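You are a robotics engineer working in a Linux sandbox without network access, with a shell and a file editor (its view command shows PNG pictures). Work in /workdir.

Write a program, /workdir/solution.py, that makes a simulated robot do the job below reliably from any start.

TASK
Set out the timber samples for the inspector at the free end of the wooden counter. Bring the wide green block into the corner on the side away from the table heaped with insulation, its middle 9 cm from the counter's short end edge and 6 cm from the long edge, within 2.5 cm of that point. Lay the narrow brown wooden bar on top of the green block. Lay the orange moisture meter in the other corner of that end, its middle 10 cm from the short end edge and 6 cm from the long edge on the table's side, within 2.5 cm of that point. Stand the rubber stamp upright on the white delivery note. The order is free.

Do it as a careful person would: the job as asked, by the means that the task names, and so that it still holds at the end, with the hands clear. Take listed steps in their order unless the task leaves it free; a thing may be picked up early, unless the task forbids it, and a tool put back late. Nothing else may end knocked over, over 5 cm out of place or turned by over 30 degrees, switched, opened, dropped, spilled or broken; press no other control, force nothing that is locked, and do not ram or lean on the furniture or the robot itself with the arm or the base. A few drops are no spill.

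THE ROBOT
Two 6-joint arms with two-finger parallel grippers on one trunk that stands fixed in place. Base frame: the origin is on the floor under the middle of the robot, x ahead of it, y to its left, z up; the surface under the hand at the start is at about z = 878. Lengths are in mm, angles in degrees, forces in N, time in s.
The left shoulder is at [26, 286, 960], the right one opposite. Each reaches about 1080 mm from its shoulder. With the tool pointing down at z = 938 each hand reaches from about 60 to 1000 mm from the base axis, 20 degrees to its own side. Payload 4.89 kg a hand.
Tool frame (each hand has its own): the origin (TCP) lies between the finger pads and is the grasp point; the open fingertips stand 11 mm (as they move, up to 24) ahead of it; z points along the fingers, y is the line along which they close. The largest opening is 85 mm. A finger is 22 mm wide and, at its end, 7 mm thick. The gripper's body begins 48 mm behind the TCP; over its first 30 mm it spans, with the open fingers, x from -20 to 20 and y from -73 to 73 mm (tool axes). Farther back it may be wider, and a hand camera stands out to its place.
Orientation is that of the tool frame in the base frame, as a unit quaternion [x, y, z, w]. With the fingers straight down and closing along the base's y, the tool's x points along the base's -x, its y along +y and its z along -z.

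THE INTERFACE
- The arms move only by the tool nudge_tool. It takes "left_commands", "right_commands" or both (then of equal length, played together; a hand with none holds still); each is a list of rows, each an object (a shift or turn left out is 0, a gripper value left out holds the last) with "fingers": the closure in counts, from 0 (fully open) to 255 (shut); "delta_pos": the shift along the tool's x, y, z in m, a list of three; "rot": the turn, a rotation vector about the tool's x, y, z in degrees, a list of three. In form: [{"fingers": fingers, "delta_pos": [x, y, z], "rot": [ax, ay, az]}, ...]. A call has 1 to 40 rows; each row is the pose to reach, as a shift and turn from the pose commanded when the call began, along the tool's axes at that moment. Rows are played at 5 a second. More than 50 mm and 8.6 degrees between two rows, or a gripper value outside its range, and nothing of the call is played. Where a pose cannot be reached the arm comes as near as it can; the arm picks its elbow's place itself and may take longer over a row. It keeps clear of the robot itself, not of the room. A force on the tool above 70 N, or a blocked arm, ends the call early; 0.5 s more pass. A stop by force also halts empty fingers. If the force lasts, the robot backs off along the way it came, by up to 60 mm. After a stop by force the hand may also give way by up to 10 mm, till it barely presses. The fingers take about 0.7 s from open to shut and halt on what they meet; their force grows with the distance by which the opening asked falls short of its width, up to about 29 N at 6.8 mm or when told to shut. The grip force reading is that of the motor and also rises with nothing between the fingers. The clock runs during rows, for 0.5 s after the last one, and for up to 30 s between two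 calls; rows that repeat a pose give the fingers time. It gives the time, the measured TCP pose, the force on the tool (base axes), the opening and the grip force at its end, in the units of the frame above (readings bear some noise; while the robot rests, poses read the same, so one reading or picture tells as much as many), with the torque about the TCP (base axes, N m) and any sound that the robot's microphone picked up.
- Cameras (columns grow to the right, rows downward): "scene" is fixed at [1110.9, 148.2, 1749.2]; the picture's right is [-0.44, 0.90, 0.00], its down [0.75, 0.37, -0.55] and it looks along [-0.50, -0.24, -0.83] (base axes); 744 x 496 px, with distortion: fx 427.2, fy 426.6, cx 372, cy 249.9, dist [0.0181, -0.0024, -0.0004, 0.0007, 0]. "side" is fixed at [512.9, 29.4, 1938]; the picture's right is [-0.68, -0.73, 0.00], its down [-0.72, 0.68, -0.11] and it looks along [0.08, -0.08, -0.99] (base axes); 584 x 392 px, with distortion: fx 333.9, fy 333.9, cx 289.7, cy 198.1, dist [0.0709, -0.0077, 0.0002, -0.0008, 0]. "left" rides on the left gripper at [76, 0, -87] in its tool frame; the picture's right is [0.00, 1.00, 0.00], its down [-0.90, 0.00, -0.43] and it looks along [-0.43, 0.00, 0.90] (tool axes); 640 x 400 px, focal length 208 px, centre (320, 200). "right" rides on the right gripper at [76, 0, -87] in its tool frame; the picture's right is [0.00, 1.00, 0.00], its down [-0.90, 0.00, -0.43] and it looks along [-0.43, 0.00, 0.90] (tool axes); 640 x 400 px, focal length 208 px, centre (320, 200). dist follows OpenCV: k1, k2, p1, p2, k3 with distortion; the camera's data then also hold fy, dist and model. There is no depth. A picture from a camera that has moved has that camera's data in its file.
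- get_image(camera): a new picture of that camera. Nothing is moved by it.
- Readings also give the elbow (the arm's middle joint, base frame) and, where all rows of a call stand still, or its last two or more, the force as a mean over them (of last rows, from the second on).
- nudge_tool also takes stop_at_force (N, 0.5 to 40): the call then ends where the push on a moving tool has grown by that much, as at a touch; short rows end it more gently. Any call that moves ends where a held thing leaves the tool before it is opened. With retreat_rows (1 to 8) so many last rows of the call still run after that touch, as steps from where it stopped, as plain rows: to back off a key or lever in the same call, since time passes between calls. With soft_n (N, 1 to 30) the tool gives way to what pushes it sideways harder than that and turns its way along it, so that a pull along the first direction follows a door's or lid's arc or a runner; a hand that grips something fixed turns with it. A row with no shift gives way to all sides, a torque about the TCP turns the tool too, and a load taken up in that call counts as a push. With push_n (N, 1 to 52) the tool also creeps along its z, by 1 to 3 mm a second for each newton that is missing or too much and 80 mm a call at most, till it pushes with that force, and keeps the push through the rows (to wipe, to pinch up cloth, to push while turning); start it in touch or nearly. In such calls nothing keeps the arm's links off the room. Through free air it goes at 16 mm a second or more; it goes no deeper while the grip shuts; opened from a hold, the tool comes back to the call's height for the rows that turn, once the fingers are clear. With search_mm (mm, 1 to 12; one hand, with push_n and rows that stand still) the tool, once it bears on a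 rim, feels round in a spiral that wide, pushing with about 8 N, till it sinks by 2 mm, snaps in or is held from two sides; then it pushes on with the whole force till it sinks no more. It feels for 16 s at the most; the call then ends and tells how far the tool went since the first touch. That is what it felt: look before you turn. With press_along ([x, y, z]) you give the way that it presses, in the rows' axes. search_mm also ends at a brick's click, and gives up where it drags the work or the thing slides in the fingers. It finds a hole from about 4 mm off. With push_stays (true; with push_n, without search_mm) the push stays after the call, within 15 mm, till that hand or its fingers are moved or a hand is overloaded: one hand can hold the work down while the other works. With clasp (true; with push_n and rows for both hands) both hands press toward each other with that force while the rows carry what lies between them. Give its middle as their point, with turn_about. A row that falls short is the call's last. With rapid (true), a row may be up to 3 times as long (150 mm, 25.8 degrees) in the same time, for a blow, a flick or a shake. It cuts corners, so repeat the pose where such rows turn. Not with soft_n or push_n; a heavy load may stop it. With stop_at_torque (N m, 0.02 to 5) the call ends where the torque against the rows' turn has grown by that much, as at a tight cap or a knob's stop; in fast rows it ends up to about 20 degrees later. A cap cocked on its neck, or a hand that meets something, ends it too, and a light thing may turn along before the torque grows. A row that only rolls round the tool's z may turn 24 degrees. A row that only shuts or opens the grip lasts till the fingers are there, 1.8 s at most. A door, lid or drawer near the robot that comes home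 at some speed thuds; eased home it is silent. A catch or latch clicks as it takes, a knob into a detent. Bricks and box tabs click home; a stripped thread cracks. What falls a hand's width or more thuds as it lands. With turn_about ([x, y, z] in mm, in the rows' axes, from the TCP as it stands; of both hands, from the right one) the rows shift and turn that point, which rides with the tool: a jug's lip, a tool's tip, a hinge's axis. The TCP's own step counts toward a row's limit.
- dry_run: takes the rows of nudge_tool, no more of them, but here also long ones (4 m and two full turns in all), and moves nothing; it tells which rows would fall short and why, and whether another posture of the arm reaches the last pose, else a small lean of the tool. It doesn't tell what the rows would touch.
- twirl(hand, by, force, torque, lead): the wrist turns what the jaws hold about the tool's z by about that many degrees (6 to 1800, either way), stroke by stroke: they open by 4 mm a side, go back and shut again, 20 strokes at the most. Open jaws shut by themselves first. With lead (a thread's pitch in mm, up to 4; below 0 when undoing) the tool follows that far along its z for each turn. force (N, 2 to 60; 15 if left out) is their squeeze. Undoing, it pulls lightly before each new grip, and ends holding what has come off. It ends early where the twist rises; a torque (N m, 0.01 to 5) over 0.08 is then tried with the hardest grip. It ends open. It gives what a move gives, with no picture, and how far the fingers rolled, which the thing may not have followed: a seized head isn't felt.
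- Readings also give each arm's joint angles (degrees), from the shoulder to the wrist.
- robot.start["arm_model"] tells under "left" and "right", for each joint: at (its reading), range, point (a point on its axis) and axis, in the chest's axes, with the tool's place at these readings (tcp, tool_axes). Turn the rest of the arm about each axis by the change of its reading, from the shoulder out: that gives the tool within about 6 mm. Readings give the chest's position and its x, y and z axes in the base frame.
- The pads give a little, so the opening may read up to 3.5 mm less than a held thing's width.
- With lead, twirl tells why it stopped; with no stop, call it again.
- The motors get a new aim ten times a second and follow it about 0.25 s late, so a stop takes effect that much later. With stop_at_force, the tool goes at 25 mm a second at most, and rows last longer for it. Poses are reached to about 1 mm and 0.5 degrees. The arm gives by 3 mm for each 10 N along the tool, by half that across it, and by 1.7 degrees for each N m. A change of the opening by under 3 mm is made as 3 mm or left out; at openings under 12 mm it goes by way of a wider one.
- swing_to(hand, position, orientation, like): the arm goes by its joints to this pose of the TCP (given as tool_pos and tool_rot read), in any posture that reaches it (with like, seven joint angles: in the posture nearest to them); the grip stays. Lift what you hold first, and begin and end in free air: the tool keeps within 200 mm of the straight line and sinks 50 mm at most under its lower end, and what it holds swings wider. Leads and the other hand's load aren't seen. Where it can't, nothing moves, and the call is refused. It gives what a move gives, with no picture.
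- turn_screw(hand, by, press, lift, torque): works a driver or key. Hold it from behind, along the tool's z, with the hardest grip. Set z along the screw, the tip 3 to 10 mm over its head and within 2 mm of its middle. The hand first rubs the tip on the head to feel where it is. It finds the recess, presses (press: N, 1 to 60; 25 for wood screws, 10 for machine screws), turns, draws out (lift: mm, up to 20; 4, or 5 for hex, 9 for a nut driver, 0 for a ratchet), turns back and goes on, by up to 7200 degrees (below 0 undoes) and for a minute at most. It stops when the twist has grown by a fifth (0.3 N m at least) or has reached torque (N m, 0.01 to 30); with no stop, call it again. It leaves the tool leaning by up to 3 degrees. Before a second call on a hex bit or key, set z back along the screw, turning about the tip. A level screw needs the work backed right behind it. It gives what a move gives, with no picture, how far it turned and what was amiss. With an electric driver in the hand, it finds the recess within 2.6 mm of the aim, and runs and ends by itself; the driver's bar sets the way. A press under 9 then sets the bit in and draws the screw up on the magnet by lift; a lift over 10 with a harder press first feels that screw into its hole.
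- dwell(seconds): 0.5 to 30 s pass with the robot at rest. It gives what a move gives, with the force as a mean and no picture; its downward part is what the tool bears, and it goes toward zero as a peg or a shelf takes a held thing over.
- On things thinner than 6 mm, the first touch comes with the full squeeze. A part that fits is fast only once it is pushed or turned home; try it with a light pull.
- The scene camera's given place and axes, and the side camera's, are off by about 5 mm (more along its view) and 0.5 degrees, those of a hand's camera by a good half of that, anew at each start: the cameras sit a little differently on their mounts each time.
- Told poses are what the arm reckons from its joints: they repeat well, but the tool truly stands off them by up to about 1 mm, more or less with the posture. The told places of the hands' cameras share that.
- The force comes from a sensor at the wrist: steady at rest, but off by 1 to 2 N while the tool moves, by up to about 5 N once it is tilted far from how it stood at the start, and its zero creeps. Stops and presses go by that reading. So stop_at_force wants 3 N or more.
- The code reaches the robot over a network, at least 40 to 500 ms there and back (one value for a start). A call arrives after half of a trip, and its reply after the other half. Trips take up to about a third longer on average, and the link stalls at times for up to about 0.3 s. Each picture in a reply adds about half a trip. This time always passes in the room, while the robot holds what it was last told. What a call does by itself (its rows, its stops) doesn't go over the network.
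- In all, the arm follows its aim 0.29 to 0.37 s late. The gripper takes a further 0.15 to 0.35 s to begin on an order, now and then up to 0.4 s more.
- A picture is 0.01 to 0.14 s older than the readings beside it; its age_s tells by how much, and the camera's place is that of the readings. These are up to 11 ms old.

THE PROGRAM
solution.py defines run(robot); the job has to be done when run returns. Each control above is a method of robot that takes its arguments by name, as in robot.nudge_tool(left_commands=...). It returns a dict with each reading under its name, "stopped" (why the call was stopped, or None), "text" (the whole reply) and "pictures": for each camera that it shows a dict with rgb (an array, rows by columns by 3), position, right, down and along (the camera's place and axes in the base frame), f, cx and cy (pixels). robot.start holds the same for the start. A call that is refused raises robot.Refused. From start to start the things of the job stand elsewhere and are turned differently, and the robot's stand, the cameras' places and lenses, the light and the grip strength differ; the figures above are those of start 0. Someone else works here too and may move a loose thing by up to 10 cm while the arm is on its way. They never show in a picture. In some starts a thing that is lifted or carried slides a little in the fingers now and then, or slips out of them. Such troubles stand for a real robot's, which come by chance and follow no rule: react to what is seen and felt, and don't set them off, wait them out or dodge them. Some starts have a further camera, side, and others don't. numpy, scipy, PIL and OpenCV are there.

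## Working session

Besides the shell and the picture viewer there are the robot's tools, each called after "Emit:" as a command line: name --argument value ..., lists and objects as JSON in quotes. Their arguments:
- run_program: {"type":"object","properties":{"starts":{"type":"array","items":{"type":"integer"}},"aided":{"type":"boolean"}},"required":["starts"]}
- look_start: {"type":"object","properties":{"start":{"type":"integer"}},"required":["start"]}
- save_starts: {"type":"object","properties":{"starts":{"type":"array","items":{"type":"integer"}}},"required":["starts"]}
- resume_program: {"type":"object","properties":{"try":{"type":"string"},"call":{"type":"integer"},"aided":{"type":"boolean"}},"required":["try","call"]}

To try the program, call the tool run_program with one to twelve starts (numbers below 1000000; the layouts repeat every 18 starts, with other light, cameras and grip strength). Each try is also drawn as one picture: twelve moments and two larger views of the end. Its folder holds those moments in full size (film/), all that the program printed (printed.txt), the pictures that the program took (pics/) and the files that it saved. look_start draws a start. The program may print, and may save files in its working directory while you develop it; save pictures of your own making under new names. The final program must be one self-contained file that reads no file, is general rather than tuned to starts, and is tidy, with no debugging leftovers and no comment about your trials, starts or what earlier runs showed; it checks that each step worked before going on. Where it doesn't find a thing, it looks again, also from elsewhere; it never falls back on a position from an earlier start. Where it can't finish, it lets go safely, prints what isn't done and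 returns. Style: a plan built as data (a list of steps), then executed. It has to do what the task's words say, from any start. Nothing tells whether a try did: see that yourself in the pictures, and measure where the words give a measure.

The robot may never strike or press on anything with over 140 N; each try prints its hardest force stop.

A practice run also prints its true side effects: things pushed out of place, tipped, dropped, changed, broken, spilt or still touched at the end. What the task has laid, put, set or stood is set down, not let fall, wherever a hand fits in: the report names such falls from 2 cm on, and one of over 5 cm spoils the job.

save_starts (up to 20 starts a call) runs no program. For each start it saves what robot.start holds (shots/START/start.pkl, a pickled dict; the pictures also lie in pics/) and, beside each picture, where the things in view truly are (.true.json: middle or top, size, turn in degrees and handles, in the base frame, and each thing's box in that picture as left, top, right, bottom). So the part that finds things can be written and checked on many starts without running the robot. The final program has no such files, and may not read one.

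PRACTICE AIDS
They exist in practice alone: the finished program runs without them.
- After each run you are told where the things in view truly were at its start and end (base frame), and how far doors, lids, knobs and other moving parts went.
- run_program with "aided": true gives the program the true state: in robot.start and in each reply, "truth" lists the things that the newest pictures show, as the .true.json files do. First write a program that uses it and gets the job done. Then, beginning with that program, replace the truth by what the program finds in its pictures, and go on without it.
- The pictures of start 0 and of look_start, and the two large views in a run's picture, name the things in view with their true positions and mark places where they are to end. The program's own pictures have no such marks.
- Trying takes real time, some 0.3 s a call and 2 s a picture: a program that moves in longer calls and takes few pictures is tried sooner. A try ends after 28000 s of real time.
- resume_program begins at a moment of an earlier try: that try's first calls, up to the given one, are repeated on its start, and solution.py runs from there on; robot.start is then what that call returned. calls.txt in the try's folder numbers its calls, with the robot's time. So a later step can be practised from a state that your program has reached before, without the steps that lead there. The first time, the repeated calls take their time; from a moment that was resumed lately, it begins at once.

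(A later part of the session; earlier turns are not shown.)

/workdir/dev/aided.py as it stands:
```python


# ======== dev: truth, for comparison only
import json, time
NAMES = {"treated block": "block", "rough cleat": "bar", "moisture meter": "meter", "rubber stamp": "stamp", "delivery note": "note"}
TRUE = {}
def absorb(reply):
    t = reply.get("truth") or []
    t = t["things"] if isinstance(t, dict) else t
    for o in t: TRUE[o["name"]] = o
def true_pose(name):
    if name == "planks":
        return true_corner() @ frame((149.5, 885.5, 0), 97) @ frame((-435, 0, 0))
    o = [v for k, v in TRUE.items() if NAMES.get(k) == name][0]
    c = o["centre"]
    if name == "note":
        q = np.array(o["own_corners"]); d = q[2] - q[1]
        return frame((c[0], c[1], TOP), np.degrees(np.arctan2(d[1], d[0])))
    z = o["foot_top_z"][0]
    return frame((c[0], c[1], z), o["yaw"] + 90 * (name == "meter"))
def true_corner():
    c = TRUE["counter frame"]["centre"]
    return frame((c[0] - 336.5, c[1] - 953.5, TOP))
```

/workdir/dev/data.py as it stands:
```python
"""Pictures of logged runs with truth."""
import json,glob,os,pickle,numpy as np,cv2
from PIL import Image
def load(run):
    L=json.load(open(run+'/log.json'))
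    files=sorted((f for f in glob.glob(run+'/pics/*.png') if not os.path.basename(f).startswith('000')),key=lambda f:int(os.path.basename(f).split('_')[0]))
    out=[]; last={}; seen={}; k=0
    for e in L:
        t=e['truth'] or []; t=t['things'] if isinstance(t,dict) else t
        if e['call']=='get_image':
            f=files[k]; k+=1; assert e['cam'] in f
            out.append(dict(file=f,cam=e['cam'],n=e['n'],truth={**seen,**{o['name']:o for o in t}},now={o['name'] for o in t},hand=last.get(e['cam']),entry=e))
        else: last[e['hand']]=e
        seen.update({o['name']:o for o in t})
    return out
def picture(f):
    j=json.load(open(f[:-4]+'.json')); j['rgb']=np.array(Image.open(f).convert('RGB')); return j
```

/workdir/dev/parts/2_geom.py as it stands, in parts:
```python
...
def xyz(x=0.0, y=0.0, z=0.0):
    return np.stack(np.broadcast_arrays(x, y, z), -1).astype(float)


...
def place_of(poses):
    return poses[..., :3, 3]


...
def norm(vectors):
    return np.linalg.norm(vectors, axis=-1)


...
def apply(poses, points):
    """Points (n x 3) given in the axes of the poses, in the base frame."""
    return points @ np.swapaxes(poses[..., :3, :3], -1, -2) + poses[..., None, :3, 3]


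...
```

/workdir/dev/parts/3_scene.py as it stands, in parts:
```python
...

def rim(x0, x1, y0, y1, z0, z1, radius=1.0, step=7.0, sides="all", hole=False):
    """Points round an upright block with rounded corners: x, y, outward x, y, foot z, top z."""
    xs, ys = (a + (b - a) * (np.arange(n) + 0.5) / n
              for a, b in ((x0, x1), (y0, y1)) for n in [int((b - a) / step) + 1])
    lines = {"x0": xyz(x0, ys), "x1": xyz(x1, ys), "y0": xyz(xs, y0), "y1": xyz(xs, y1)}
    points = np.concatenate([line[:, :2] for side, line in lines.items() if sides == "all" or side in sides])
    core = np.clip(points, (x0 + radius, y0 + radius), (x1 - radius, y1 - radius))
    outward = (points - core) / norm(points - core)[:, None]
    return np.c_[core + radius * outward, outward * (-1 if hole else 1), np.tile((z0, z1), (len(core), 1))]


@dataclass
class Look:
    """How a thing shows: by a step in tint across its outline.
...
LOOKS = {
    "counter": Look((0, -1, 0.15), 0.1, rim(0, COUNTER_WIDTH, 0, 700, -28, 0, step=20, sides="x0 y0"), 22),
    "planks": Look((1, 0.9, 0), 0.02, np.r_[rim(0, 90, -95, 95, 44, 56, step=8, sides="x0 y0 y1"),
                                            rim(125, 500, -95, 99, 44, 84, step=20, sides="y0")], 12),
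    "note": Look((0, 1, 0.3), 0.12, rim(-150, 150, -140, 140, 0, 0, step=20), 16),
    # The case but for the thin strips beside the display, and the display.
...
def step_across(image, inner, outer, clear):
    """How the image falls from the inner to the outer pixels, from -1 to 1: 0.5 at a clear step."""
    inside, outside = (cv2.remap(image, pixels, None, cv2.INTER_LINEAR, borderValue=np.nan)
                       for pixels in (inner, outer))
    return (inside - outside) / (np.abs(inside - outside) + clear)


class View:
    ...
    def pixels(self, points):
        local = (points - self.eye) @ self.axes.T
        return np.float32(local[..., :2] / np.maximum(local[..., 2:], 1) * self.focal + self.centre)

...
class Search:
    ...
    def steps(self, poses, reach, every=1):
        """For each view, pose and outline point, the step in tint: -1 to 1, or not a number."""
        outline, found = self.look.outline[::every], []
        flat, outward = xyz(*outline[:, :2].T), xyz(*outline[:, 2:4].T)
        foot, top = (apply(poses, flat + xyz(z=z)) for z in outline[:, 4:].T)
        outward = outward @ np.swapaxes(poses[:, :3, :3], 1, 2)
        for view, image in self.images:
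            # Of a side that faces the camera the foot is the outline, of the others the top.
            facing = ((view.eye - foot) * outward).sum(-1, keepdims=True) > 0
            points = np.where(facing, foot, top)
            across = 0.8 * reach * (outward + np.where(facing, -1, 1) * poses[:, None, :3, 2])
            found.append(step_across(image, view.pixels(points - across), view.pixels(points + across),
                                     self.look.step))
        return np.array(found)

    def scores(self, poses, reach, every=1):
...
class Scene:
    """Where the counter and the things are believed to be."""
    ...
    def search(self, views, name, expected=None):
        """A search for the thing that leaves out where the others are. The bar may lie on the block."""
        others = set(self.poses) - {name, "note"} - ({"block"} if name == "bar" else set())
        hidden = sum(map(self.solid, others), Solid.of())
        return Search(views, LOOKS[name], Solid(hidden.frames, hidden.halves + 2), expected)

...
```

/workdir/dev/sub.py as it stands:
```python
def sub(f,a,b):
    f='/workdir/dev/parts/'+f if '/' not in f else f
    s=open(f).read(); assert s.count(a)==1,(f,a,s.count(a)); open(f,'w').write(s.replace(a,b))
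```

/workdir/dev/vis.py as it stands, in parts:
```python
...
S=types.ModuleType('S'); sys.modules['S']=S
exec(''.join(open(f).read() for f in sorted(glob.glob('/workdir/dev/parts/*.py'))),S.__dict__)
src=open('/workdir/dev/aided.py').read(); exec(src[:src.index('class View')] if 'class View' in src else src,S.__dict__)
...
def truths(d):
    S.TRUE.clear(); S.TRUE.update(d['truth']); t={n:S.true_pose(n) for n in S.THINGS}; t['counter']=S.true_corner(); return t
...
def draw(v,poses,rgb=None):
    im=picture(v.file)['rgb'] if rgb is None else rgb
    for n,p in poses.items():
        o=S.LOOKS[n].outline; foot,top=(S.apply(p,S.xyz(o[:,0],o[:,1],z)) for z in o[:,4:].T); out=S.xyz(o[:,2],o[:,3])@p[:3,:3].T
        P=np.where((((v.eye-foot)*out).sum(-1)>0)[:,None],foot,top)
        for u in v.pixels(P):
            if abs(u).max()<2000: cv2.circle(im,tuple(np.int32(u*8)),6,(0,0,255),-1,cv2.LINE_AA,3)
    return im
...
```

View /workdir/dev/m1.png

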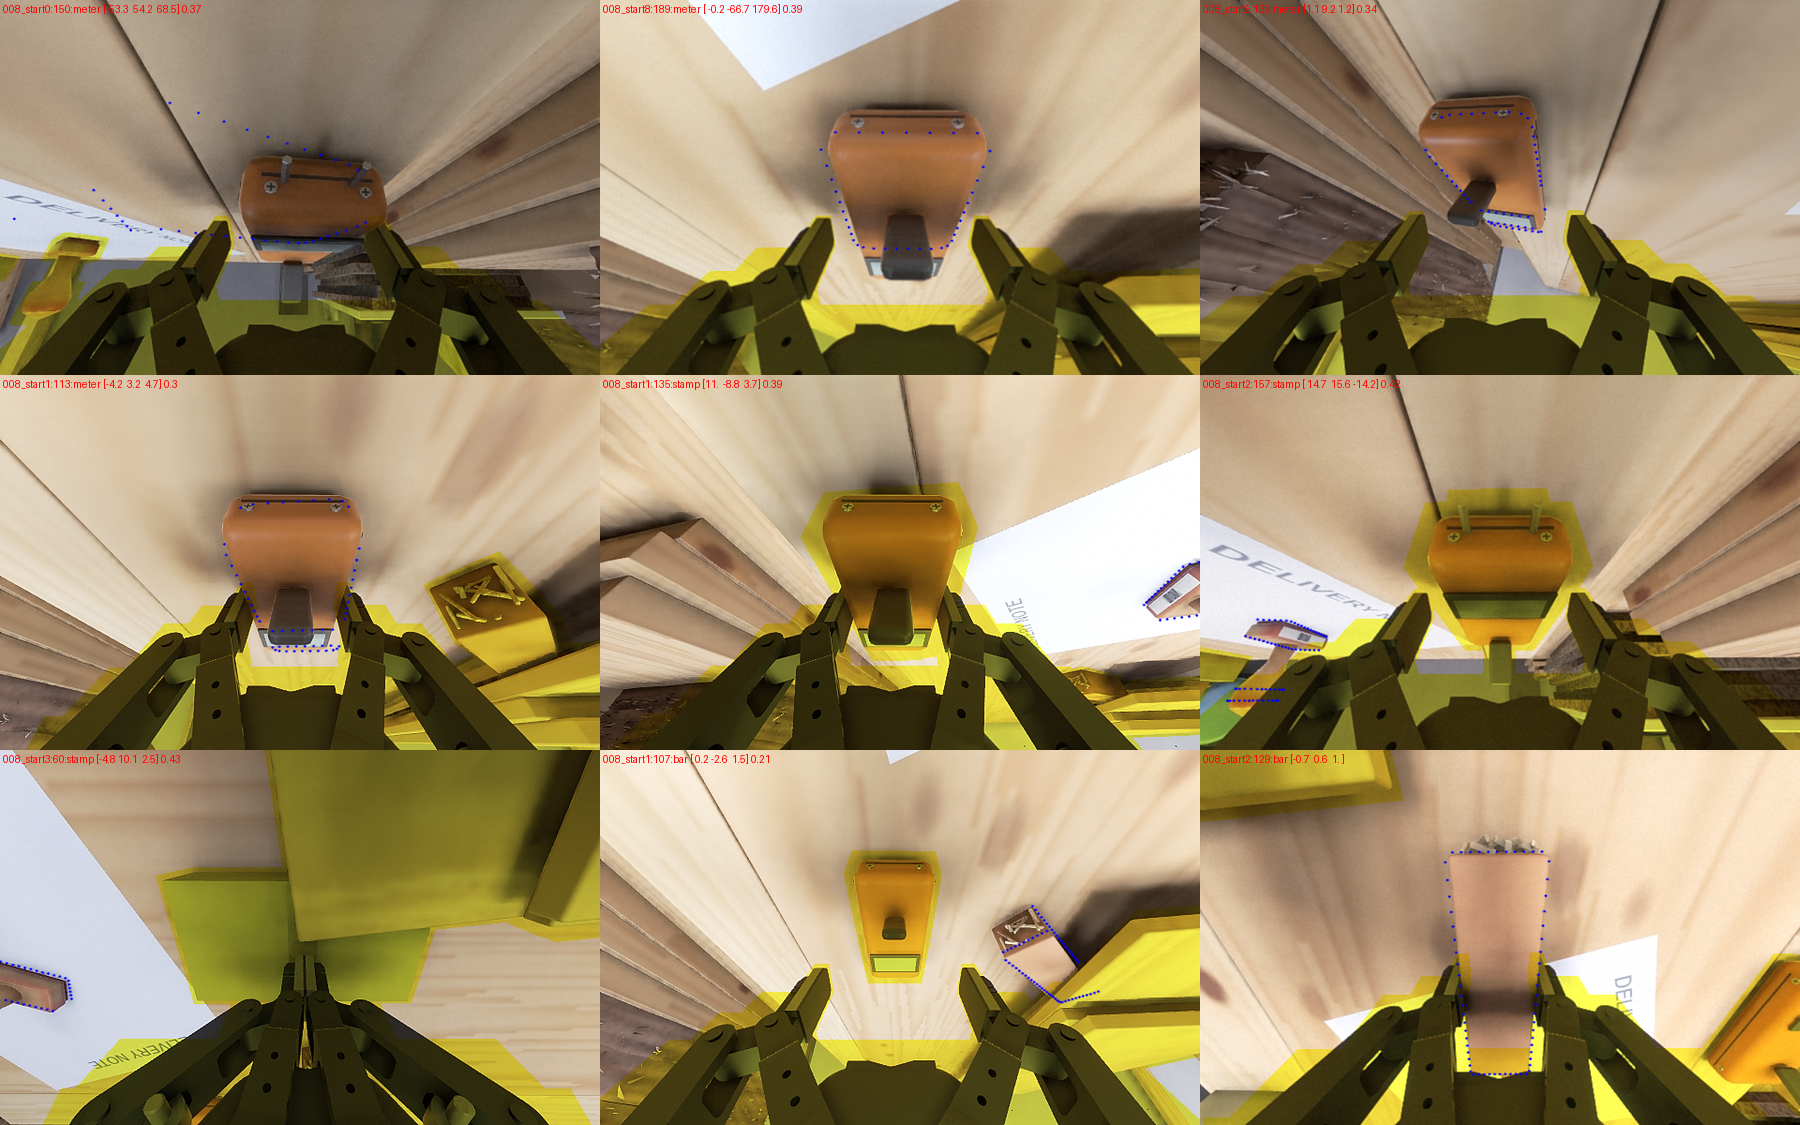

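```bash
cd /workdir; cat > /tmp/e.py <<'E'
from sub import sub
f='3_scene.py'
s=open('dev/parts/'+f).read()
a=s.index('def rim('); b=s.index('@dataclass\nclass Look')
s=s[:a]+'''def rim(x0, x1, y0, y1, z0, z1, radius=1.0, bevel=0.0, step=7.0, sides="x0 x1 y0 y1", hole=False):
    """Points round an upright box whose corners have that radius and whose edges that bevel.

    A row holds x, y, the outward direction, the z of foot and top, and the bevel. The
    places are those of the middle of the bevel's curve.
    """
    xs, ys = (a + (b - a) * (np.arange(n) + 0.5) / n
              for a, b in ((x0, x1), (y0, y1)) for n in [int((b - a) / step) + 1])
    lines = {"x0": xyz(x0, ys), "x1": xyz(x1, ys), "y0": xyz(xs, y0), "y1": xyz(xs, y1)}
    points = np.concatenate([lines[side][:, :2] for side in sides.split()])
    core = np.clip(points, (x0 + radius, y0 + radius), (x1 - radius, y1 - radius))
    outward = (points - core) / norm(points - core)[:, None]
    return np.c_[core + (radius - bevel) * outward, -outward if hole else outward,
                 np.tile((z0 + bevel, z1 - bevel, bevel), (len(core), 1))]


'''+s[b:]
a=s.index('        flat, outward = xyz'); b=s.index('        return np.array(found)')
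s=s[:a]+'''        flat, outward = xyz(*outline[:, :2].T), xyz(*outline[:, 2:4].T)
        foot, top = (apply(poses, flat + xyz(z=z)) for z in outline[:, 4:6].T)
        outward, up = outward @ np.swapaxes(poses[:, :3, :3], 1, 2), poses[:, None, :3, 2]
        for view, image in self.images:
            # Of a side that faces the camera the foot is the outline, of the others the top.
            front = ((view.eye - foot) * outward).sum(-1, keepdims=True)
            points = np.where(front > 0, foot, top)
            above = ((view.eye - points) * up).sum(-1, keepdims=True)
            across = (above * outward - front * up) / np.hypot(above, front)
            inner, outer = (view.pixels(points + (outline[:, 6:] + way * reach) * across) for way in (-1, 1))
            found.append(step_across(image, inner, outer, self.look.step))
'''+s[b:]
open('dev/parts/'+f,'w').write(s)
sub('dev/vis.py','''o[:,4:].T); out''','''o[:,4:6].T); out''')
sub('dev/vis.py','''        P=np.where((((v.eye-foot)*out).sum(-1)>0)[:,None],foot,top)
''','''        fr=((v.eye-foot)*out).sum(-1)[:,None]; P=np.where(fr>0,foot,top); ab=((v.eye-P)@p[:3,2])[:,None]
        P=P+o[:,6:]*(ab*out-fr*p[:3,2])/np.hypot(ab,fr)
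''')
E
dev/py /tmp/e.py
cat > dev/t_shape.py <<'E'
from vis import *
from scipy.optimize import minimize
from multiprocessing import Pool
def items(n):
  out=[]
  for run in sorted(glob.glob('runs/00[78]_*')):
    for d in load(run)[::2]:
      try: t=truths(d)
      except (IndexError,KeyError): continue
      if n!='counter' and not any(S.NAMES.get(k)==n for k in d['now']): continue
      if n!='counter' and (d['entry'].get('sag') or [None])[0] and d['entry']['sag'][0][0]==n: continue
      v=view(d)
      if n!='counter' and S.norm(v.eye-S.place_of(t[n]))>330: continue
      sc=S.Scene(); sc.poses={k:t[k] for k in S.THINGS}; s=sc.search([v],n); v.colours=None
      if np.isfinite(s.steps(t[n][None],2)).mean()>.25: out.append((s,t[n]))
  return out[::max(1,len(out)//70)]
def meter(x0,x1,w,z0,z1,r,b):
  c=S.rim(-70,58,-27,27,0,28,radius=9); keep=abs(c[:,0]-23.5)>18
  return S.rim(x0,x1,-w,w,z0,z1,radius=r,bevel=b,step=(x1-x0)/18.5)
M={'meter':(meter,[-71,58.5,28,0,28,8,6]),
 'foot':(lambda l,w,z0,z1,b:S.rim(-l,l,-w,w,z0,z1,radius=2,bevel=b,step=l/6.2),[31,15,2,20,2]),
 'knob':(lambda r,z0,z1,b:S.rim(-r,r,-r,r,z0,z1,radius=r,bevel=b,step=r/3.2),[16,46,78,14]),
 'bar':(lambda l,w,z0,z1,ze,b:np.r_[S.rim(-70,70,-w,w,z0,z1,bevel=b,sides='y0 y1'),S.rim(-l,l,-20,20,ze,z1,step=4,sides='x0 x1')],[70,20,0,38,32,.5]),
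 'block':(lambda l,w,z0,z1:S.rim(-l,l,-w,w,z0,z1,step=l/10.2),[80,44.5,0,38]),
 'counter':(lambda x,y,z:S.rim(x,673,y,700,z,0,step=21,sides='x0 y0'),[0,0,-28])}
def fit(k):
  n='stamp' if k in('foot','knob') else k; I=items(n); f,x=M[k]; L=S.LOOKS[n]
  def cost(x,r):
    look=S.Look(L.tint,L.step,f(*x)); tot=[]
    for s,p in I: s.look=look; tot.append(s.steps(p[None],r).ravel())
    return -np.nanmean(np.concatenate(tot))
  x=np.array(x,float); c0=cost(x,1.2)
  for r in(2.5,1.2): x=minimize(cost,x,args=(r,),method='Nelder-Mead',options=dict(initial_simplex=np.r_[[x],x+np.eye(len(x))*r*(4 if k=='counter' else 1)],maxfev=250)).x
  print(k,len(I),x.round(1),round(c0,3),round(cost(x,1.2),3),flush=True)
if __name__=='__main__': Pool(2).map(fit,list(M),1)
E
time dev/py dev/t_shape.py
```

```text
foot 71 [30.6 14.8 -0.1 17.8  4.7] -0.378 -0.504
meter 107 [-71.4  58.5  27.9   0.3  27.2   9.7   7.7] -0.444 -0.501
knob 71 [15.4 64.3 68.2  2.2] -0.33 -0.594
bar 61 [71.1 20.   2.  35.8 32.4 -0.9] -0.475 -0.507
block 81 [79.7 44.6  0.8 38.3] -0.579 -0.584
counter 118 [ -1.    0.5 -34.7] -0.282 -0.312
real	0m36.095s
user	1m5.367s
sys	0m1.416s
```

```bash
cd /workdir && wc dev/parts/* && cat dev/build.sh
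```

```text
   54   280  1787 dev/parts/1_head.py
  191   986  7698 dev/parts/2_geom.py
  284  1761 14289 dev/parts/3_scene.py
  108   593  5327 dev/parts/4_arm.py
  336  2365 20012 dev/parts/5_plan.py
  274  1258 11965 dev/parts/6_job.py
 1247  7243 61078 total
#!/bin/bash
cd /workdir; cat dev/parts/*.py > solution.py
for p in "$@"; do cat dev/$p.py >> solution.py; done
python3 -c "import ast;ast.parse(open('solution.py').read())"
```

```bash
cd /workdir && cat dev/parts/1_head* dev/parts/2_geom*
```

```text
"""Set out the timber samples at the free end of the counter.

PLAN lists what is to end where. For each step the robot looks, plans one move
(carry, push or drag), hovers over it, looks again, makes the move and measures
the result, until the thing is in its place. Lengths are in mm, angles in
degrees, forces in N.
"""
import itertools
from dataclasses import dataclass

import cv2
import numpy as np
from scipy import sparse
from scipy.sparse.csgraph import dijkstra
from scipy.spatial.transform import Rotation


@dataclass(frozen=True)
class Step:
    """A thing is to end on another one, or in a corner of the counter's free end."""
    text: str
    thing: str
    within: float
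    on: str = None
    side: str = None
    from_end: float = 0.0
    from_side: float = 0.0


PLAN = [
    Step("stand the rubber stamp on the delivery note", "stamp", within=80, on="note"),
    Step("bring the green block into the corner away from the table", "block", within=25,
         side="open", from_end=90, from_side=60),
    Step("lay the brown bar on the green block", "bar", within=35, on="block"),
    Step("lay the moisture meter in the corner on the table's side", "meter", within=25,
         side="table", from_end=100, from_side=60),
]

TOP = 878.0            # height of the counter
COUNTER_WIDTH = 673.0
OPEN = 85.0            # the jaws' widest
HOVER = 100.0          # over the counter: an empty hand this high clears all that lies on it
LIFT = 15.0            # things are carried low, so that a slip does no harm
ROOMY, TIGHT = 8.0, 3.0  # clearances: wanted, and accepted where there is no other way


class Trouble(Exception):
    """The step in hand cannot go on as it is."""


class Mishap(Exception):
    """A move was broken off; the step goes on with a new look."""


# ---------------------------------------------------------------- geometry

def frame(at=(0, 0, 0), yaw=0.0, roll=0.0, pitch=0.0):
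    """Poses as 4 x 4 matrices, turned about z, then x, then y. Arguments broadcast."""
    at = np.asarray(at, float)
    shape = np.broadcast_shapes(at.shape[:-1], np.shape(yaw), np.shape(roll), np.shape(pitch))
    angles = np.stack([np.broadcast_to(a, shape) for a in (yaw, roll, pitch)], -1)
    turns = Rotation.from_euler("ZXY", angles.reshape(-1, 3), degrees=True).as_matrix()
    poses = np.zeros(shape + (4, 4))
    poses[..., :3, :3] = turns.reshape(shape + (3, 3))
    poses[..., :3, 3] = at
    poses[..., 3, 3] = 1
    return poses


def xyz(x=0.0, y=0.0, z=0.0):
    return np.stack(np.broadcast_arrays(x, y, z), -1).astype(float)


def grid(*axes):
    """All combinations of the values, as one flat array for each axis."""
    return [a.ravel() for a in np.meshgrid(*axes, indexing="ij")]


def place_of(poses):
    return poses[..., :3, 3]


def yaw_of(poses, axis=0):
    return np.degrees(np.arctan2(poses[..., 1, axis], poses[..., 0, axis]))


def wrap(angle, period=360):
    return (angle + period / 2) % period - period / 2


def norm(vectors):
    return np.linalg.norm(vectors, axis=-1)


def shifted(poses, by):
    poses = poses + np.zeros(np.shape(by)[:-1] + (1, 1))
    poses[..., :3, 3] += by
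    return poses


def raised(poses, by):
    return shifted(poses, xyz(z=by))


def apply(poses, points):
    """Points (n x 3) given in the axes of the poses, in the base frame."""
    return points @ np.swapaxes(poses[..., :3, :3], -1, -2) + poses[..., None, :3, 3]


def apart(a, b):
    """Distance and angle between poses."""
    trace = (a[..., :3, :3] * b[..., :3, :3]).sum((-1, -2))
    return norm(place_of(a) - place_of(b)), np.degrees(np.arccos(np.clip((trace - 1) / 2, -1, 1)))


@dataclass
class Solid:
    """A body made of boxes."""
    frames: np.ndarray
    halves: np.ndarray

    @classmethod
    def of(cls, *spans):
        """From boxes given as (x0, x1, y0, y1, z0, z1)."""
        spans = np.array(spans, float).reshape(-1, 3, 2)
        return cls(frame(spans.mean(-1)), np.abs(spans[..., 1] - spans[..., 0]) / 2)

    def __add__(self, other):
        return Solid(np.concatenate([self.frames, other.frames]),
                     np.concatenate([self.halves, other.halves]))

    def at(self, pose):
        return Solid(pose @ self.frames, self.halves)

    def corners(self):
        signs = np.array(list(itertools.product((-1, 1), repeat=3)))
        return apply(self.frames, signs * self.halves[:, None])

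    def lowest(self, poses):
        return (poses[..., 2, :3] @ self.corners().reshape(-1, 3).T).min(-1) + poses[..., 2, 3]

    def walls(self, height):
        """The boxes that begin below that height, drawn out upward and downward."""
        low = self.corners()[..., 2].min(-1) < height
        upright = np.abs(self.frames[low, 2, :3]) > 0.9
        return Solid(self.frames[low], self.halves[low] + 300 * upright)

    def distances(self, points):
        """From each point to each box."""
        turns = self.frames[:, :3, :3]
        local = np.tensordot(points, turns, (-1, 1)) - np.einsum("bi,bij->bj", place_of(self.frames), turns)
        return norm(np.maximum(np.abs(local) - self.halves, 0))

    def clearance(self, poses, room, enough=30.0):
        """The gap to the room with this body at each of the poses (separating axes)."""
        boxes = poses[:, None] @ self.frames
        near = room.distances(place_of(boxes)) - norm(self.halves)[:, None] < enough
        pose, mine, other = np.nonzero(near)
        a, b = (np.swapaxes(f[:, :3, :3], 1, 2) for f in (boxes[pose, mine], room.frames[other]))
        crossed = np.cross(a[:, :, None], b[:, None]).reshape(-1, 9, 3)
        axes = np.concatenate([a, b, crossed / np.maximum(norm(crossed), 1e-3)[..., None]], 1)
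        between = place_of(boxes[pose, mine]) - place_of(room.frames[other])
        gaps = np.abs(axes @ between[..., None])
        for turns, halves in ((a, self.halves[mine]), (b, room.halves[other])):
            gaps -= np.abs(axes @ np.swapaxes(turns, 1, 2)) @ halves[..., None]
        result = np.full(len(poses), enough)
        np.minimum.at(result, pose, gaps.max((1, 2), initial=-np.inf))
        return result


# ---------------------------------------------------------------- shapes

@dataclass
class Grip:
    """How a thing is taken: where, and how far the hand may depart from straight down on it."""
    point: tuple
    width: float
    opening: float
    depth: float          # of the fingertips beyond the point
    offsets: tuple = (0,)
    skews: tuple = (0,)   # of the jaws against its sides; closing turns the thing
    rolls: tuple = (0,)
    round: bool = False


@dataclass
class Thing:
    """Its origin is under its middle, its x along its length."""
    solid: Solid
    grip: Grip = None
    press_points: tuple = ()   # where a finger may press on its top to drag it
    push_ways: tuple = ()      # directions in which the fingers may push it

    @property
    def height(self):
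        return 2 * self.solid.halves[0, 2]


ALONG, ACROSS = ((1, 0), (-1, 0)), ((0, 1), (0, -1))

# In the order in which they are looked for: what is easily told from the rest comes first.
THINGS = {
    # The pile of flooring planks, from the end of the one that juts out furthest.
    "planks": Thing(Solid.of((0, 870, -95, 95, 42, 56), (102, 862, -91, 99, 70, 84))
                    + Solid.of((0, 710, -95, 95, 56, 70)).at(frame((118, -2, 0), -2))
                    + Solid.of((0, 1200, -95, 115, 0, 42)).at(frame((183, 45, 0), -4))),
    "note": Thing(Solid.of((-150, 150, -140, 140, 0, 1))),
    # Case, power lever, measuring pins.
    "meter": Thing(Solid.of((-71.5, 58.5, -28, 28, 0, 28), (-51, -30, -8, 8, 28, 55), (58, 71.5, -14, 14, 10, 18)),
                   Grip((0, 0, 16), 56, OPEN, 11, offsets=(0, 12), skews=(0, -8, 8, -15, 15, -22, 22),
                        rolls=(0, -5, 5, -9, 9, -13, 13)), press_points=((0, 0),), push_ways=ACROSS),
    # Wider than the jaws open, so it is slid.
    "block": Thing(Solid.of((-80, 80, -44.5, 44.5, 0, 38)), push_ways=ALONG + ACROSS,
                   press_points=tuple(itertools.product((-55, -28, 0, 28, 55), (-27, -14, 0, 14, 27)))),
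    "bar": Thing(Solid.of((-70, 70, -20, 20, 0, 38)),
                 Grip((0, 0, 22), 40, 68, 13, offsets=(0, -15, 15, -30, 30)), push_ways=ACROSS,
                 press_points=tuple(itertools.product((-50, -35, -18, 0, 18, 35, 50), (-8, 0, 8)))),
    # Foot, stem, knob.
    "stamp": Thing(Solid.of((-31, 31, -16, 16, 0, 20), (-9, 9, -9, 9, 20, 46), (-15, 15, -15, 15, 46, 78)),
                   Grip((0, 0, 62), 31, 70, 18, round=True)),
}


def fingertip(gap):
    """How far the fingertips stand ahead of the TCP: the fingers swing as they close."""
    return min(24.0, np.sqrt(57 ** 2 - (gap / 2 - 4.5) ** 2) - 31.5)


def hand_solid(gap):
    half, tip = gap / 2, fingertip(gap)
    wide = max(60, half + 32)
    finger = Solid.of((-11, 11, half, half + 8, tip - 38, tip),
                      (-20, 20, half - 3, half + 16, -48, tip - 36),
                      (-14, 14, half, half + 32, -60, tip - 42))
    body = Solid.of((-20, 20, -wide, wide, -105, -48), (-40, 40, -42, 42, -190, -72), (40, 100, -24, 24, -118, -76))
    return finger + finger.at(frame(yaw=180)) + body


def hover_over(poses, gap):
    """The tool drawn back along its fingers until the hand clears everything."""
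    back = -poses[..., :3, 2]
    way = (TOP + HOVER - hand_solid(gap).lowest(poses)) / np.maximum(back[..., 2], 0.5)
    return shifted(poses, back * np.maximum(way, 45)[..., None])
```

```bash
cd /workdir && cat dev/parts/3_scene*
```

```text
# ---------------------------------------------------------------- seeing

CERTAIN = 0.29   # the quality of a fit from which a thing counts as seen


def rim(x0, x1, y0, y1, z0, z1, radius=1.0, bevel=0.0, step=7.0, sides="x0 x1 y0 y1", hole=False):
    """Points round an upright box whose corners have that radius and whose edges that bevel.

    A row holds x, y, the outward direction, the z of foot and top, and the bevel. The
    places are those of the middle of the bevel's curve.
    """
    xs, ys = (a + (b - a) * (np.arange(n) + 0.5) / n
              for a, b in ((x0, x1), (y0, y1)) for n in [int((b - a) / step) + 1])
    lines = {"x0": xyz(x0, ys), "x1": xyz(x1, ys), "y0": xyz(xs, y0), "y1": xyz(xs, y1)}
    points = np.concatenate([lines[side][:, :2] for side in sides.split()])
    core = np.clip(points, (x0 + radius, y0 + radius), (x1 - radius, y1 - radius))
    outward = (points - core) / norm(points - core)[:, None]
    return np.c_[core + (radius - bevel) * outward, -outward if hole else outward,
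                 np.tile((z0 + bevel, z1 - bevel, bevel), (len(core), 1))]


@dataclass
class Look:
    """How a thing shows: by a step in tint across its outline.

    A tint weighs log(red / green), log(blue / green) and log(green), so its steps
    depend neither on the exposure nor on the colour cast.
    """
    tint: tuple
    step: float
    outline: np.ndarray
    reach: float = 7.0   # how far off a first guess may be
    period: int = 180    # the turn after which it looks the same

    @property
    def size(self):
        return norm(self.outline[:, :2]).max()


METER_CASE = rim(-70, 58, -27, 27, 4, 25, radius=9)

LOOKS = {
    "counter": Look((0, -1, 0.15), 0.1, rim(0, COUNTER_WIDTH, 0, 700, -28, 0, step=20, sides="x0 y0"), 22),
    "planks": Look((1, 0.9, 0), 0.02, np.r_[rim(0, 90, -95, 95, 44, 56, step=8, sides="x0 y0 y1"),
                                            rim(125, 500, -95, 99, 44, 84, step=20, sides="y0")], 12),
    "note": Look((0, 1, 0.3), 0.12, rim(-150, 150, -140, 140, 0, 0, step=20), 16),
    # The case but for the thin strips beside the display, and the display.
    "meter": Look((1, -0.5, 0), 0.15, np.r_[METER_CASE[np.abs(METER_CASE[:, 0] - 23.5) > 18],
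                                            rim(9, 38, -23, 23, 28, 28, sides="x0 x1", hole=True)], period=360),
    "block": Look((-1, -0.7, 0), 0.06, rim(-80, 80, -44.5, 44.5, 0, 38, step=8)),
    # Its ends are splintered and pale, all but their upper edges.
    "bar": Look((1, 0.45, 0.02), 0.06, np.r_[rim(-70, 70, -20, 20, 0, 38, sides="y0 y1"),
                                         rim(-70, 70, -20, 20, 32, 38, step=4, sides="x0 x1")]),
    "stamp": Look((1, 0.3, 0), 0.06, np.r_[rim(-30, 30, -14, 14, 6, 20, step=5),
                                               rim(-15, 15, -15, 15, 58, 66, radius=15, step=5)], 5),
}


def step_across(image, inner, outer, clear):
    """How the image falls from the inner to the outer pixels, from -1 to 1: 0.5 at a clear step."""
    inside, outside = (cv2.remap(image, pixels, None, cv2.INTER_LINEAR, borderValue=np.nan)
                       for pixels in (inner, outer))
    return (inside - outside) / (np.abs(inside - outside) + clear)


class View:
    """A picture from a hand's camera."""

    def __init__(self, picture, hand):
        self.eye = np.array(picture["position"], float)
        self.axes = np.array([picture["right"], picture["down"], picture["along"]])
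        self.focal, self.centre = picture["f"], np.array([picture["cx"], picture["cy"]]) - 0.5
        self.hand = hand
        logs = np.log(cv2.GaussianBlur(picture["rgb"].astype(np.float32), (0, 0), 0.8) + 8)
        self.colours = logs @ np.float32([[1, 0, 0], [-1, -1, 1], [0, 1, 0]])

    def pixels(self, points):
        local = (points - self.eye) @ self.axes.T
        return np.float32(local[..., :2] / np.maximum(local[..., 2:], 1) * self.focal + self.centre)

    def tint(self, weights, hidden):
        """The picture in one tint; not a number where the hand or the hidden solid is."""
        image = self.colours @ np.float32(weights)
        for corners in (hidden + self.hand).corners():
            points = np.linspace(corners[:, None], corners, 12).reshape(-1, 3)
            points = points[(points - self.eye) @ self.axes[2] > 25]
            if len(points):
                cv2.fillConvexPoly(image, cv2.convexHull(np.int32(self.pixels(points))), np.nan)
        return image


class Camera:
    """A hand's camera. The dark edges of the open fingers show how far it sits off its told place."""

    def __init__(self):
        self.offsets = xyz(*grid(*[np.arange(-9, 9.1, 0.75)] * 3))
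        self.votes = -1e-3 * norm(self.offsets)
        edge = np.r_[np.linspace((8.5, 44.5, 11), (8.5, 48.5, 11), 6),
                     np.linspace((5, 42.8, 11), (-6, 42.8, 11), 6),
                     np.linspace((-10.5, 42.8, 4), (-10.5, 42.8, -22), 8)]
        outward = np.repeat([(0.8, 0, 0.8), (0, -1.2, 0)], (6, 14), 0)
        self.edges = [np.r_[points, points * (1, -1, 1)] for points in (edge - outward, edge + outward)]

    def view(self, picture, tool, gap):
        view = View(picture, hand_solid(gap).at(tool))
        if gap > 84.5:
            inner, outer = (view.pixels(apply(tool, points - self.offsets[:, None])) for points in self.edges)
            self.votes -= np.nansum(step_across(view.colours[..., 2], inner, outer, 0.6), 1)
        view.eye += tool[:3, :3] @ self.offsets[self.votes.argmax()]
        return view


class Search:
    """Looks for one thing in some views. Of equal fits, it takes the one nearest to the expected."""

    def __init__(self, views, look, hidden, expected=None):
        self.look, self.expected = look, expected
        self.images = [(view, view.tint(look.tint, hidden)) for view in views]

    def steps(self, poses, reach, every=1):
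        """For each view, pose and outline point, the step in tint: -1 to 1, or not a number."""
        outline, found = self.look.outline[::every], []
        flat, outward = xyz(*outline[:, :2].T), xyz(*outline[:, 2:4].T)
        foot, top = (apply(poses, flat + xyz(z=z)) for z in outline[:, 4:6].T)
        outward, up = outward @ np.swapaxes(poses[:, :3, :3], 1, 2), poses[:, None, :3, 2]
        for view, image in self.images:
            # Of a side that faces the camera the foot is the outline, of the others the top.
            front = ((view.eye - foot) * outward).sum(-1, keepdims=True)
            points = np.where(front > 0, foot, top)
            above = ((view.eye - points) * up).sum(-1, keepdims=True)
            across = (above * outward - front * up) / np.hypot(above, front)
            inner, outer = (view.pixels(points + (outline[:, 6:] + way * reach) * across) for way in (-1, 1))
            found.append(step_across(image, inner, outer, self.look.step))
        return np.array(found)

    def scores(self, poses, reach, every=1):
        """Each outline point in sight speaks for the pose if it shows a clear step, else against it."""
        scores = np.concatenate([np.nansum(self.steps(part, reach, every) - 0.2, (0, 2))
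                                 for part in np.array_split(poses, len(poses) // 4000 + 1)])
        if self.expected is not None:
            scores -= np.minimum(apart(poses, self.expected)[0] / 20, 1.5) / every
        return scores

    def refined(self, pose):
        x, y, turn = grid(*[(0, -1, 1)] * 3)
        for scale in self.look.reach * 0.6 ** np.arange(1, 7):
            for _ in range(4):
                poses = pose @ frame(scale * xyz(x, y), np.degrees(scale * turn / self.look.size))
                best = self.scores(poses, max(1.5 * scale, 2.0)).argmax()
                pose = poses[best]
                if best == 0:
                    break
        return pose

    def quality(self, pose):
        """The mean step along the outline, marked down where little of it is in sight."""
        steps = self.steps(pose[None], self.look.reach / 2)
        return np.nansum(steps) / (np.isfinite(steps).sum() + 0.3 * len(self.look.outline))

    def best(self, guesses):
        """The best fitting pose near any of the guesses, and its quality."""
        scores = self.scores(guesses, self.look.reach, 2)
        poses = [] if self.expected is None else [self.refined(self.expected)]
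        for _ in range(8):
            guess = guesses[scores.argmax()]
            poses.append(self.refined(guess))
            distance, angle = apart(guesses, guess)
            scores[(distance < 2 * self.look.reach) & (angle < 25)] = -np.inf
        pose = poses[self.scores(np.array(poses), self.look.reach / 2).argmax()]
        return pose, self.quality(pose)


class Scene:
    """Where the counter and the things are believed to be."""

    def __init__(self):
        self.corner = None   # of the free end, on the robot's side: x across, y along the counter
        self.poses = {}

    def solid(self, name):
        return THINGS[name].solid.at(self.poses[name]) if name in self.poses else Solid.of()

    def riders(self, name):
        """What lies on the thing, and so moves with it."""
        on_block = name == "block" and "bar" in self.poses and self.poses["bar"][2, 3] > TOP + 20
        return ["bar"] if on_block else []

    def room(self, without=None):
        """All that stands up from the counter."""
        left_out = [without, "note", *self.riders(without)]
        return sum((self.solid(name) for name in self.poses if name not in left_out), Solid.of())

    def inset(self, points):
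        """How far the points are inside the counter's edges."""
        x, y, _ = np.moveaxis((points - place_of(self.corner)) @ self.corner[:3, :3], -1, 0)
        return np.minimum(np.minimum(x, COUNTER_WIDTH - x), y)

    def find_counter(self, views):
        x, y, yaw = grid(np.arange(100, 700, 25), np.arange(-700, 300, 25), np.arange(-21, 22, 3))
        pose, quality = Search(views, LOOKS["counter"], Solid.of()).best(frame(xyz(x, y, TOP), yaw))
        if quality > CERTAIN:
            self.corner = pose
        return quality > CERTAIN

    def search(self, views, name, expected=None):
        """A search for the thing that leaves out where the others are. The bar may lie on the block."""
        others = set(self.poses) - {name, "note"} - ({"block"} if name == "bar" else set())
        hidden = sum(map(self.solid, others), Solid.of())
        return Search(views, LOOKS[name], Solid(hidden.frames, hidden.halves + 2), expected)

    def resting(self, name, poses):
        """The poses at the height of what lies under them."""
        heights = np.full(poses.shape[:-2], TOP)
        if name == "bar" and "block" in self.poses:
            over = self.solid("block").walls(np.inf).distances(place_of(poses))[..., 0] == 0
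            heights = heights + over * THINGS["block"].height
        return frame(place_of(poses) * (1, 1, 0) + xyz(z=heights), yaw_of(poses))

    def guesses(self, name, near=None):
        """Poses all over the free end of the counter, or those not far from a given one."""
        look = LOOKS[name]
        step = 1.2 * look.reach
        turn = np.degrees(1.5 * look.reach / look.size)
        if name == "planks":
            x, y, yaw = grid(np.arange(0, 500, step), np.arange(250, 750, step), np.arange(70, 110, turn))
            return self.corner @ frame(xyz(x, y), yaw)
        x, y = grid(np.arange(0, COUNTER_WIDTH, step), np.arange(0, 800, step))
        spots = apply(self.corner, xyz(x, y))
        if near is not None:
            spots = spots[norm((spots - place_of(near))[:, :2]) < 130]
        turns = np.linspace(0, look.period, int(look.period / turn), endpoint=False)
        return self.resting(name, shifted(frame(yaw=turns), spots[:, None]).reshape(-1, 4, 4))

    def locate(self, views, name, expected=None):
        """Looks for the thing, near where it is expected if that is given. Returns whether it was found."""
        if not views:
            return False
        pose, quality = self.search(views, name, expected).best(self.guesses(name, expected))
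        if quality > CERTAIN:
            self.poses[name] = pose
        return quality > CERTAIN

    def survey(self, views):
        """Looks for everything, and forgets what is not found. Returns whether all was found."""
        self.find_counter(views)
        # The second pass knows what hides what.
        for name in [*THINGS, *THINGS]:
            expected = self.poses.pop(name, None)
            if expected is None or not self.locate(views, name, expected):
                self.locate(views, name)
        return len(self.poses) == len(THINGS)

    def is_gone(self, view, name):
        """Whether the place where the thing was is in sight, and it is not there."""
        steps = self.search([view], name).steps(self.poses[name][None], 0.7 * LOOKS[name].reach)
        return np.isfinite(steps).mean() > 0.2 and np.nanmean(steps) < 0.27

    def follow_others(self, view, name):
        """Locates anew any other loose thing nearby that has left its place."""
        for other, pose in list(self.poses.items()):
            if other not in (name, "planks") and norm(place_of(pose) - view.eye) < 330 and self.is_gone(view, other):
                self.locate([view], other, pose)

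    def update(self, view, name):
        """Measures the thing anew. Returns whether it was found."""
        self.follow_others(view, name)
        return self.locate([view], name, self.poses[name])

    def sag(self, view, name):
        """How far a held thing is seen below where it is believed to be."""
        x, y, depth = grid(range(-3, 4), (-1, 0, 1), range(-4, 32))
        poses = raised(self.poses[name] @ frame(xyz(x, y)), -depth)
        return depth[self.search([view], name).scores(poses, 1.2).argmax()]

    def change_since(self, poses):
        """The furthest that an end of any thing has moved."""
        if poses.keys() != self.poses.keys():
            return np.inf
        changes = []
        for name, pose in poses.items():
            distance, angle = apart(pose, self.poses[name])
            turn = np.radians(wrap(angle, LOOKS[name].period))
            changes.append(np.hypot(distance, turn * THINGS[name].solid.halves[0, 0]))
        return max(changes)
```

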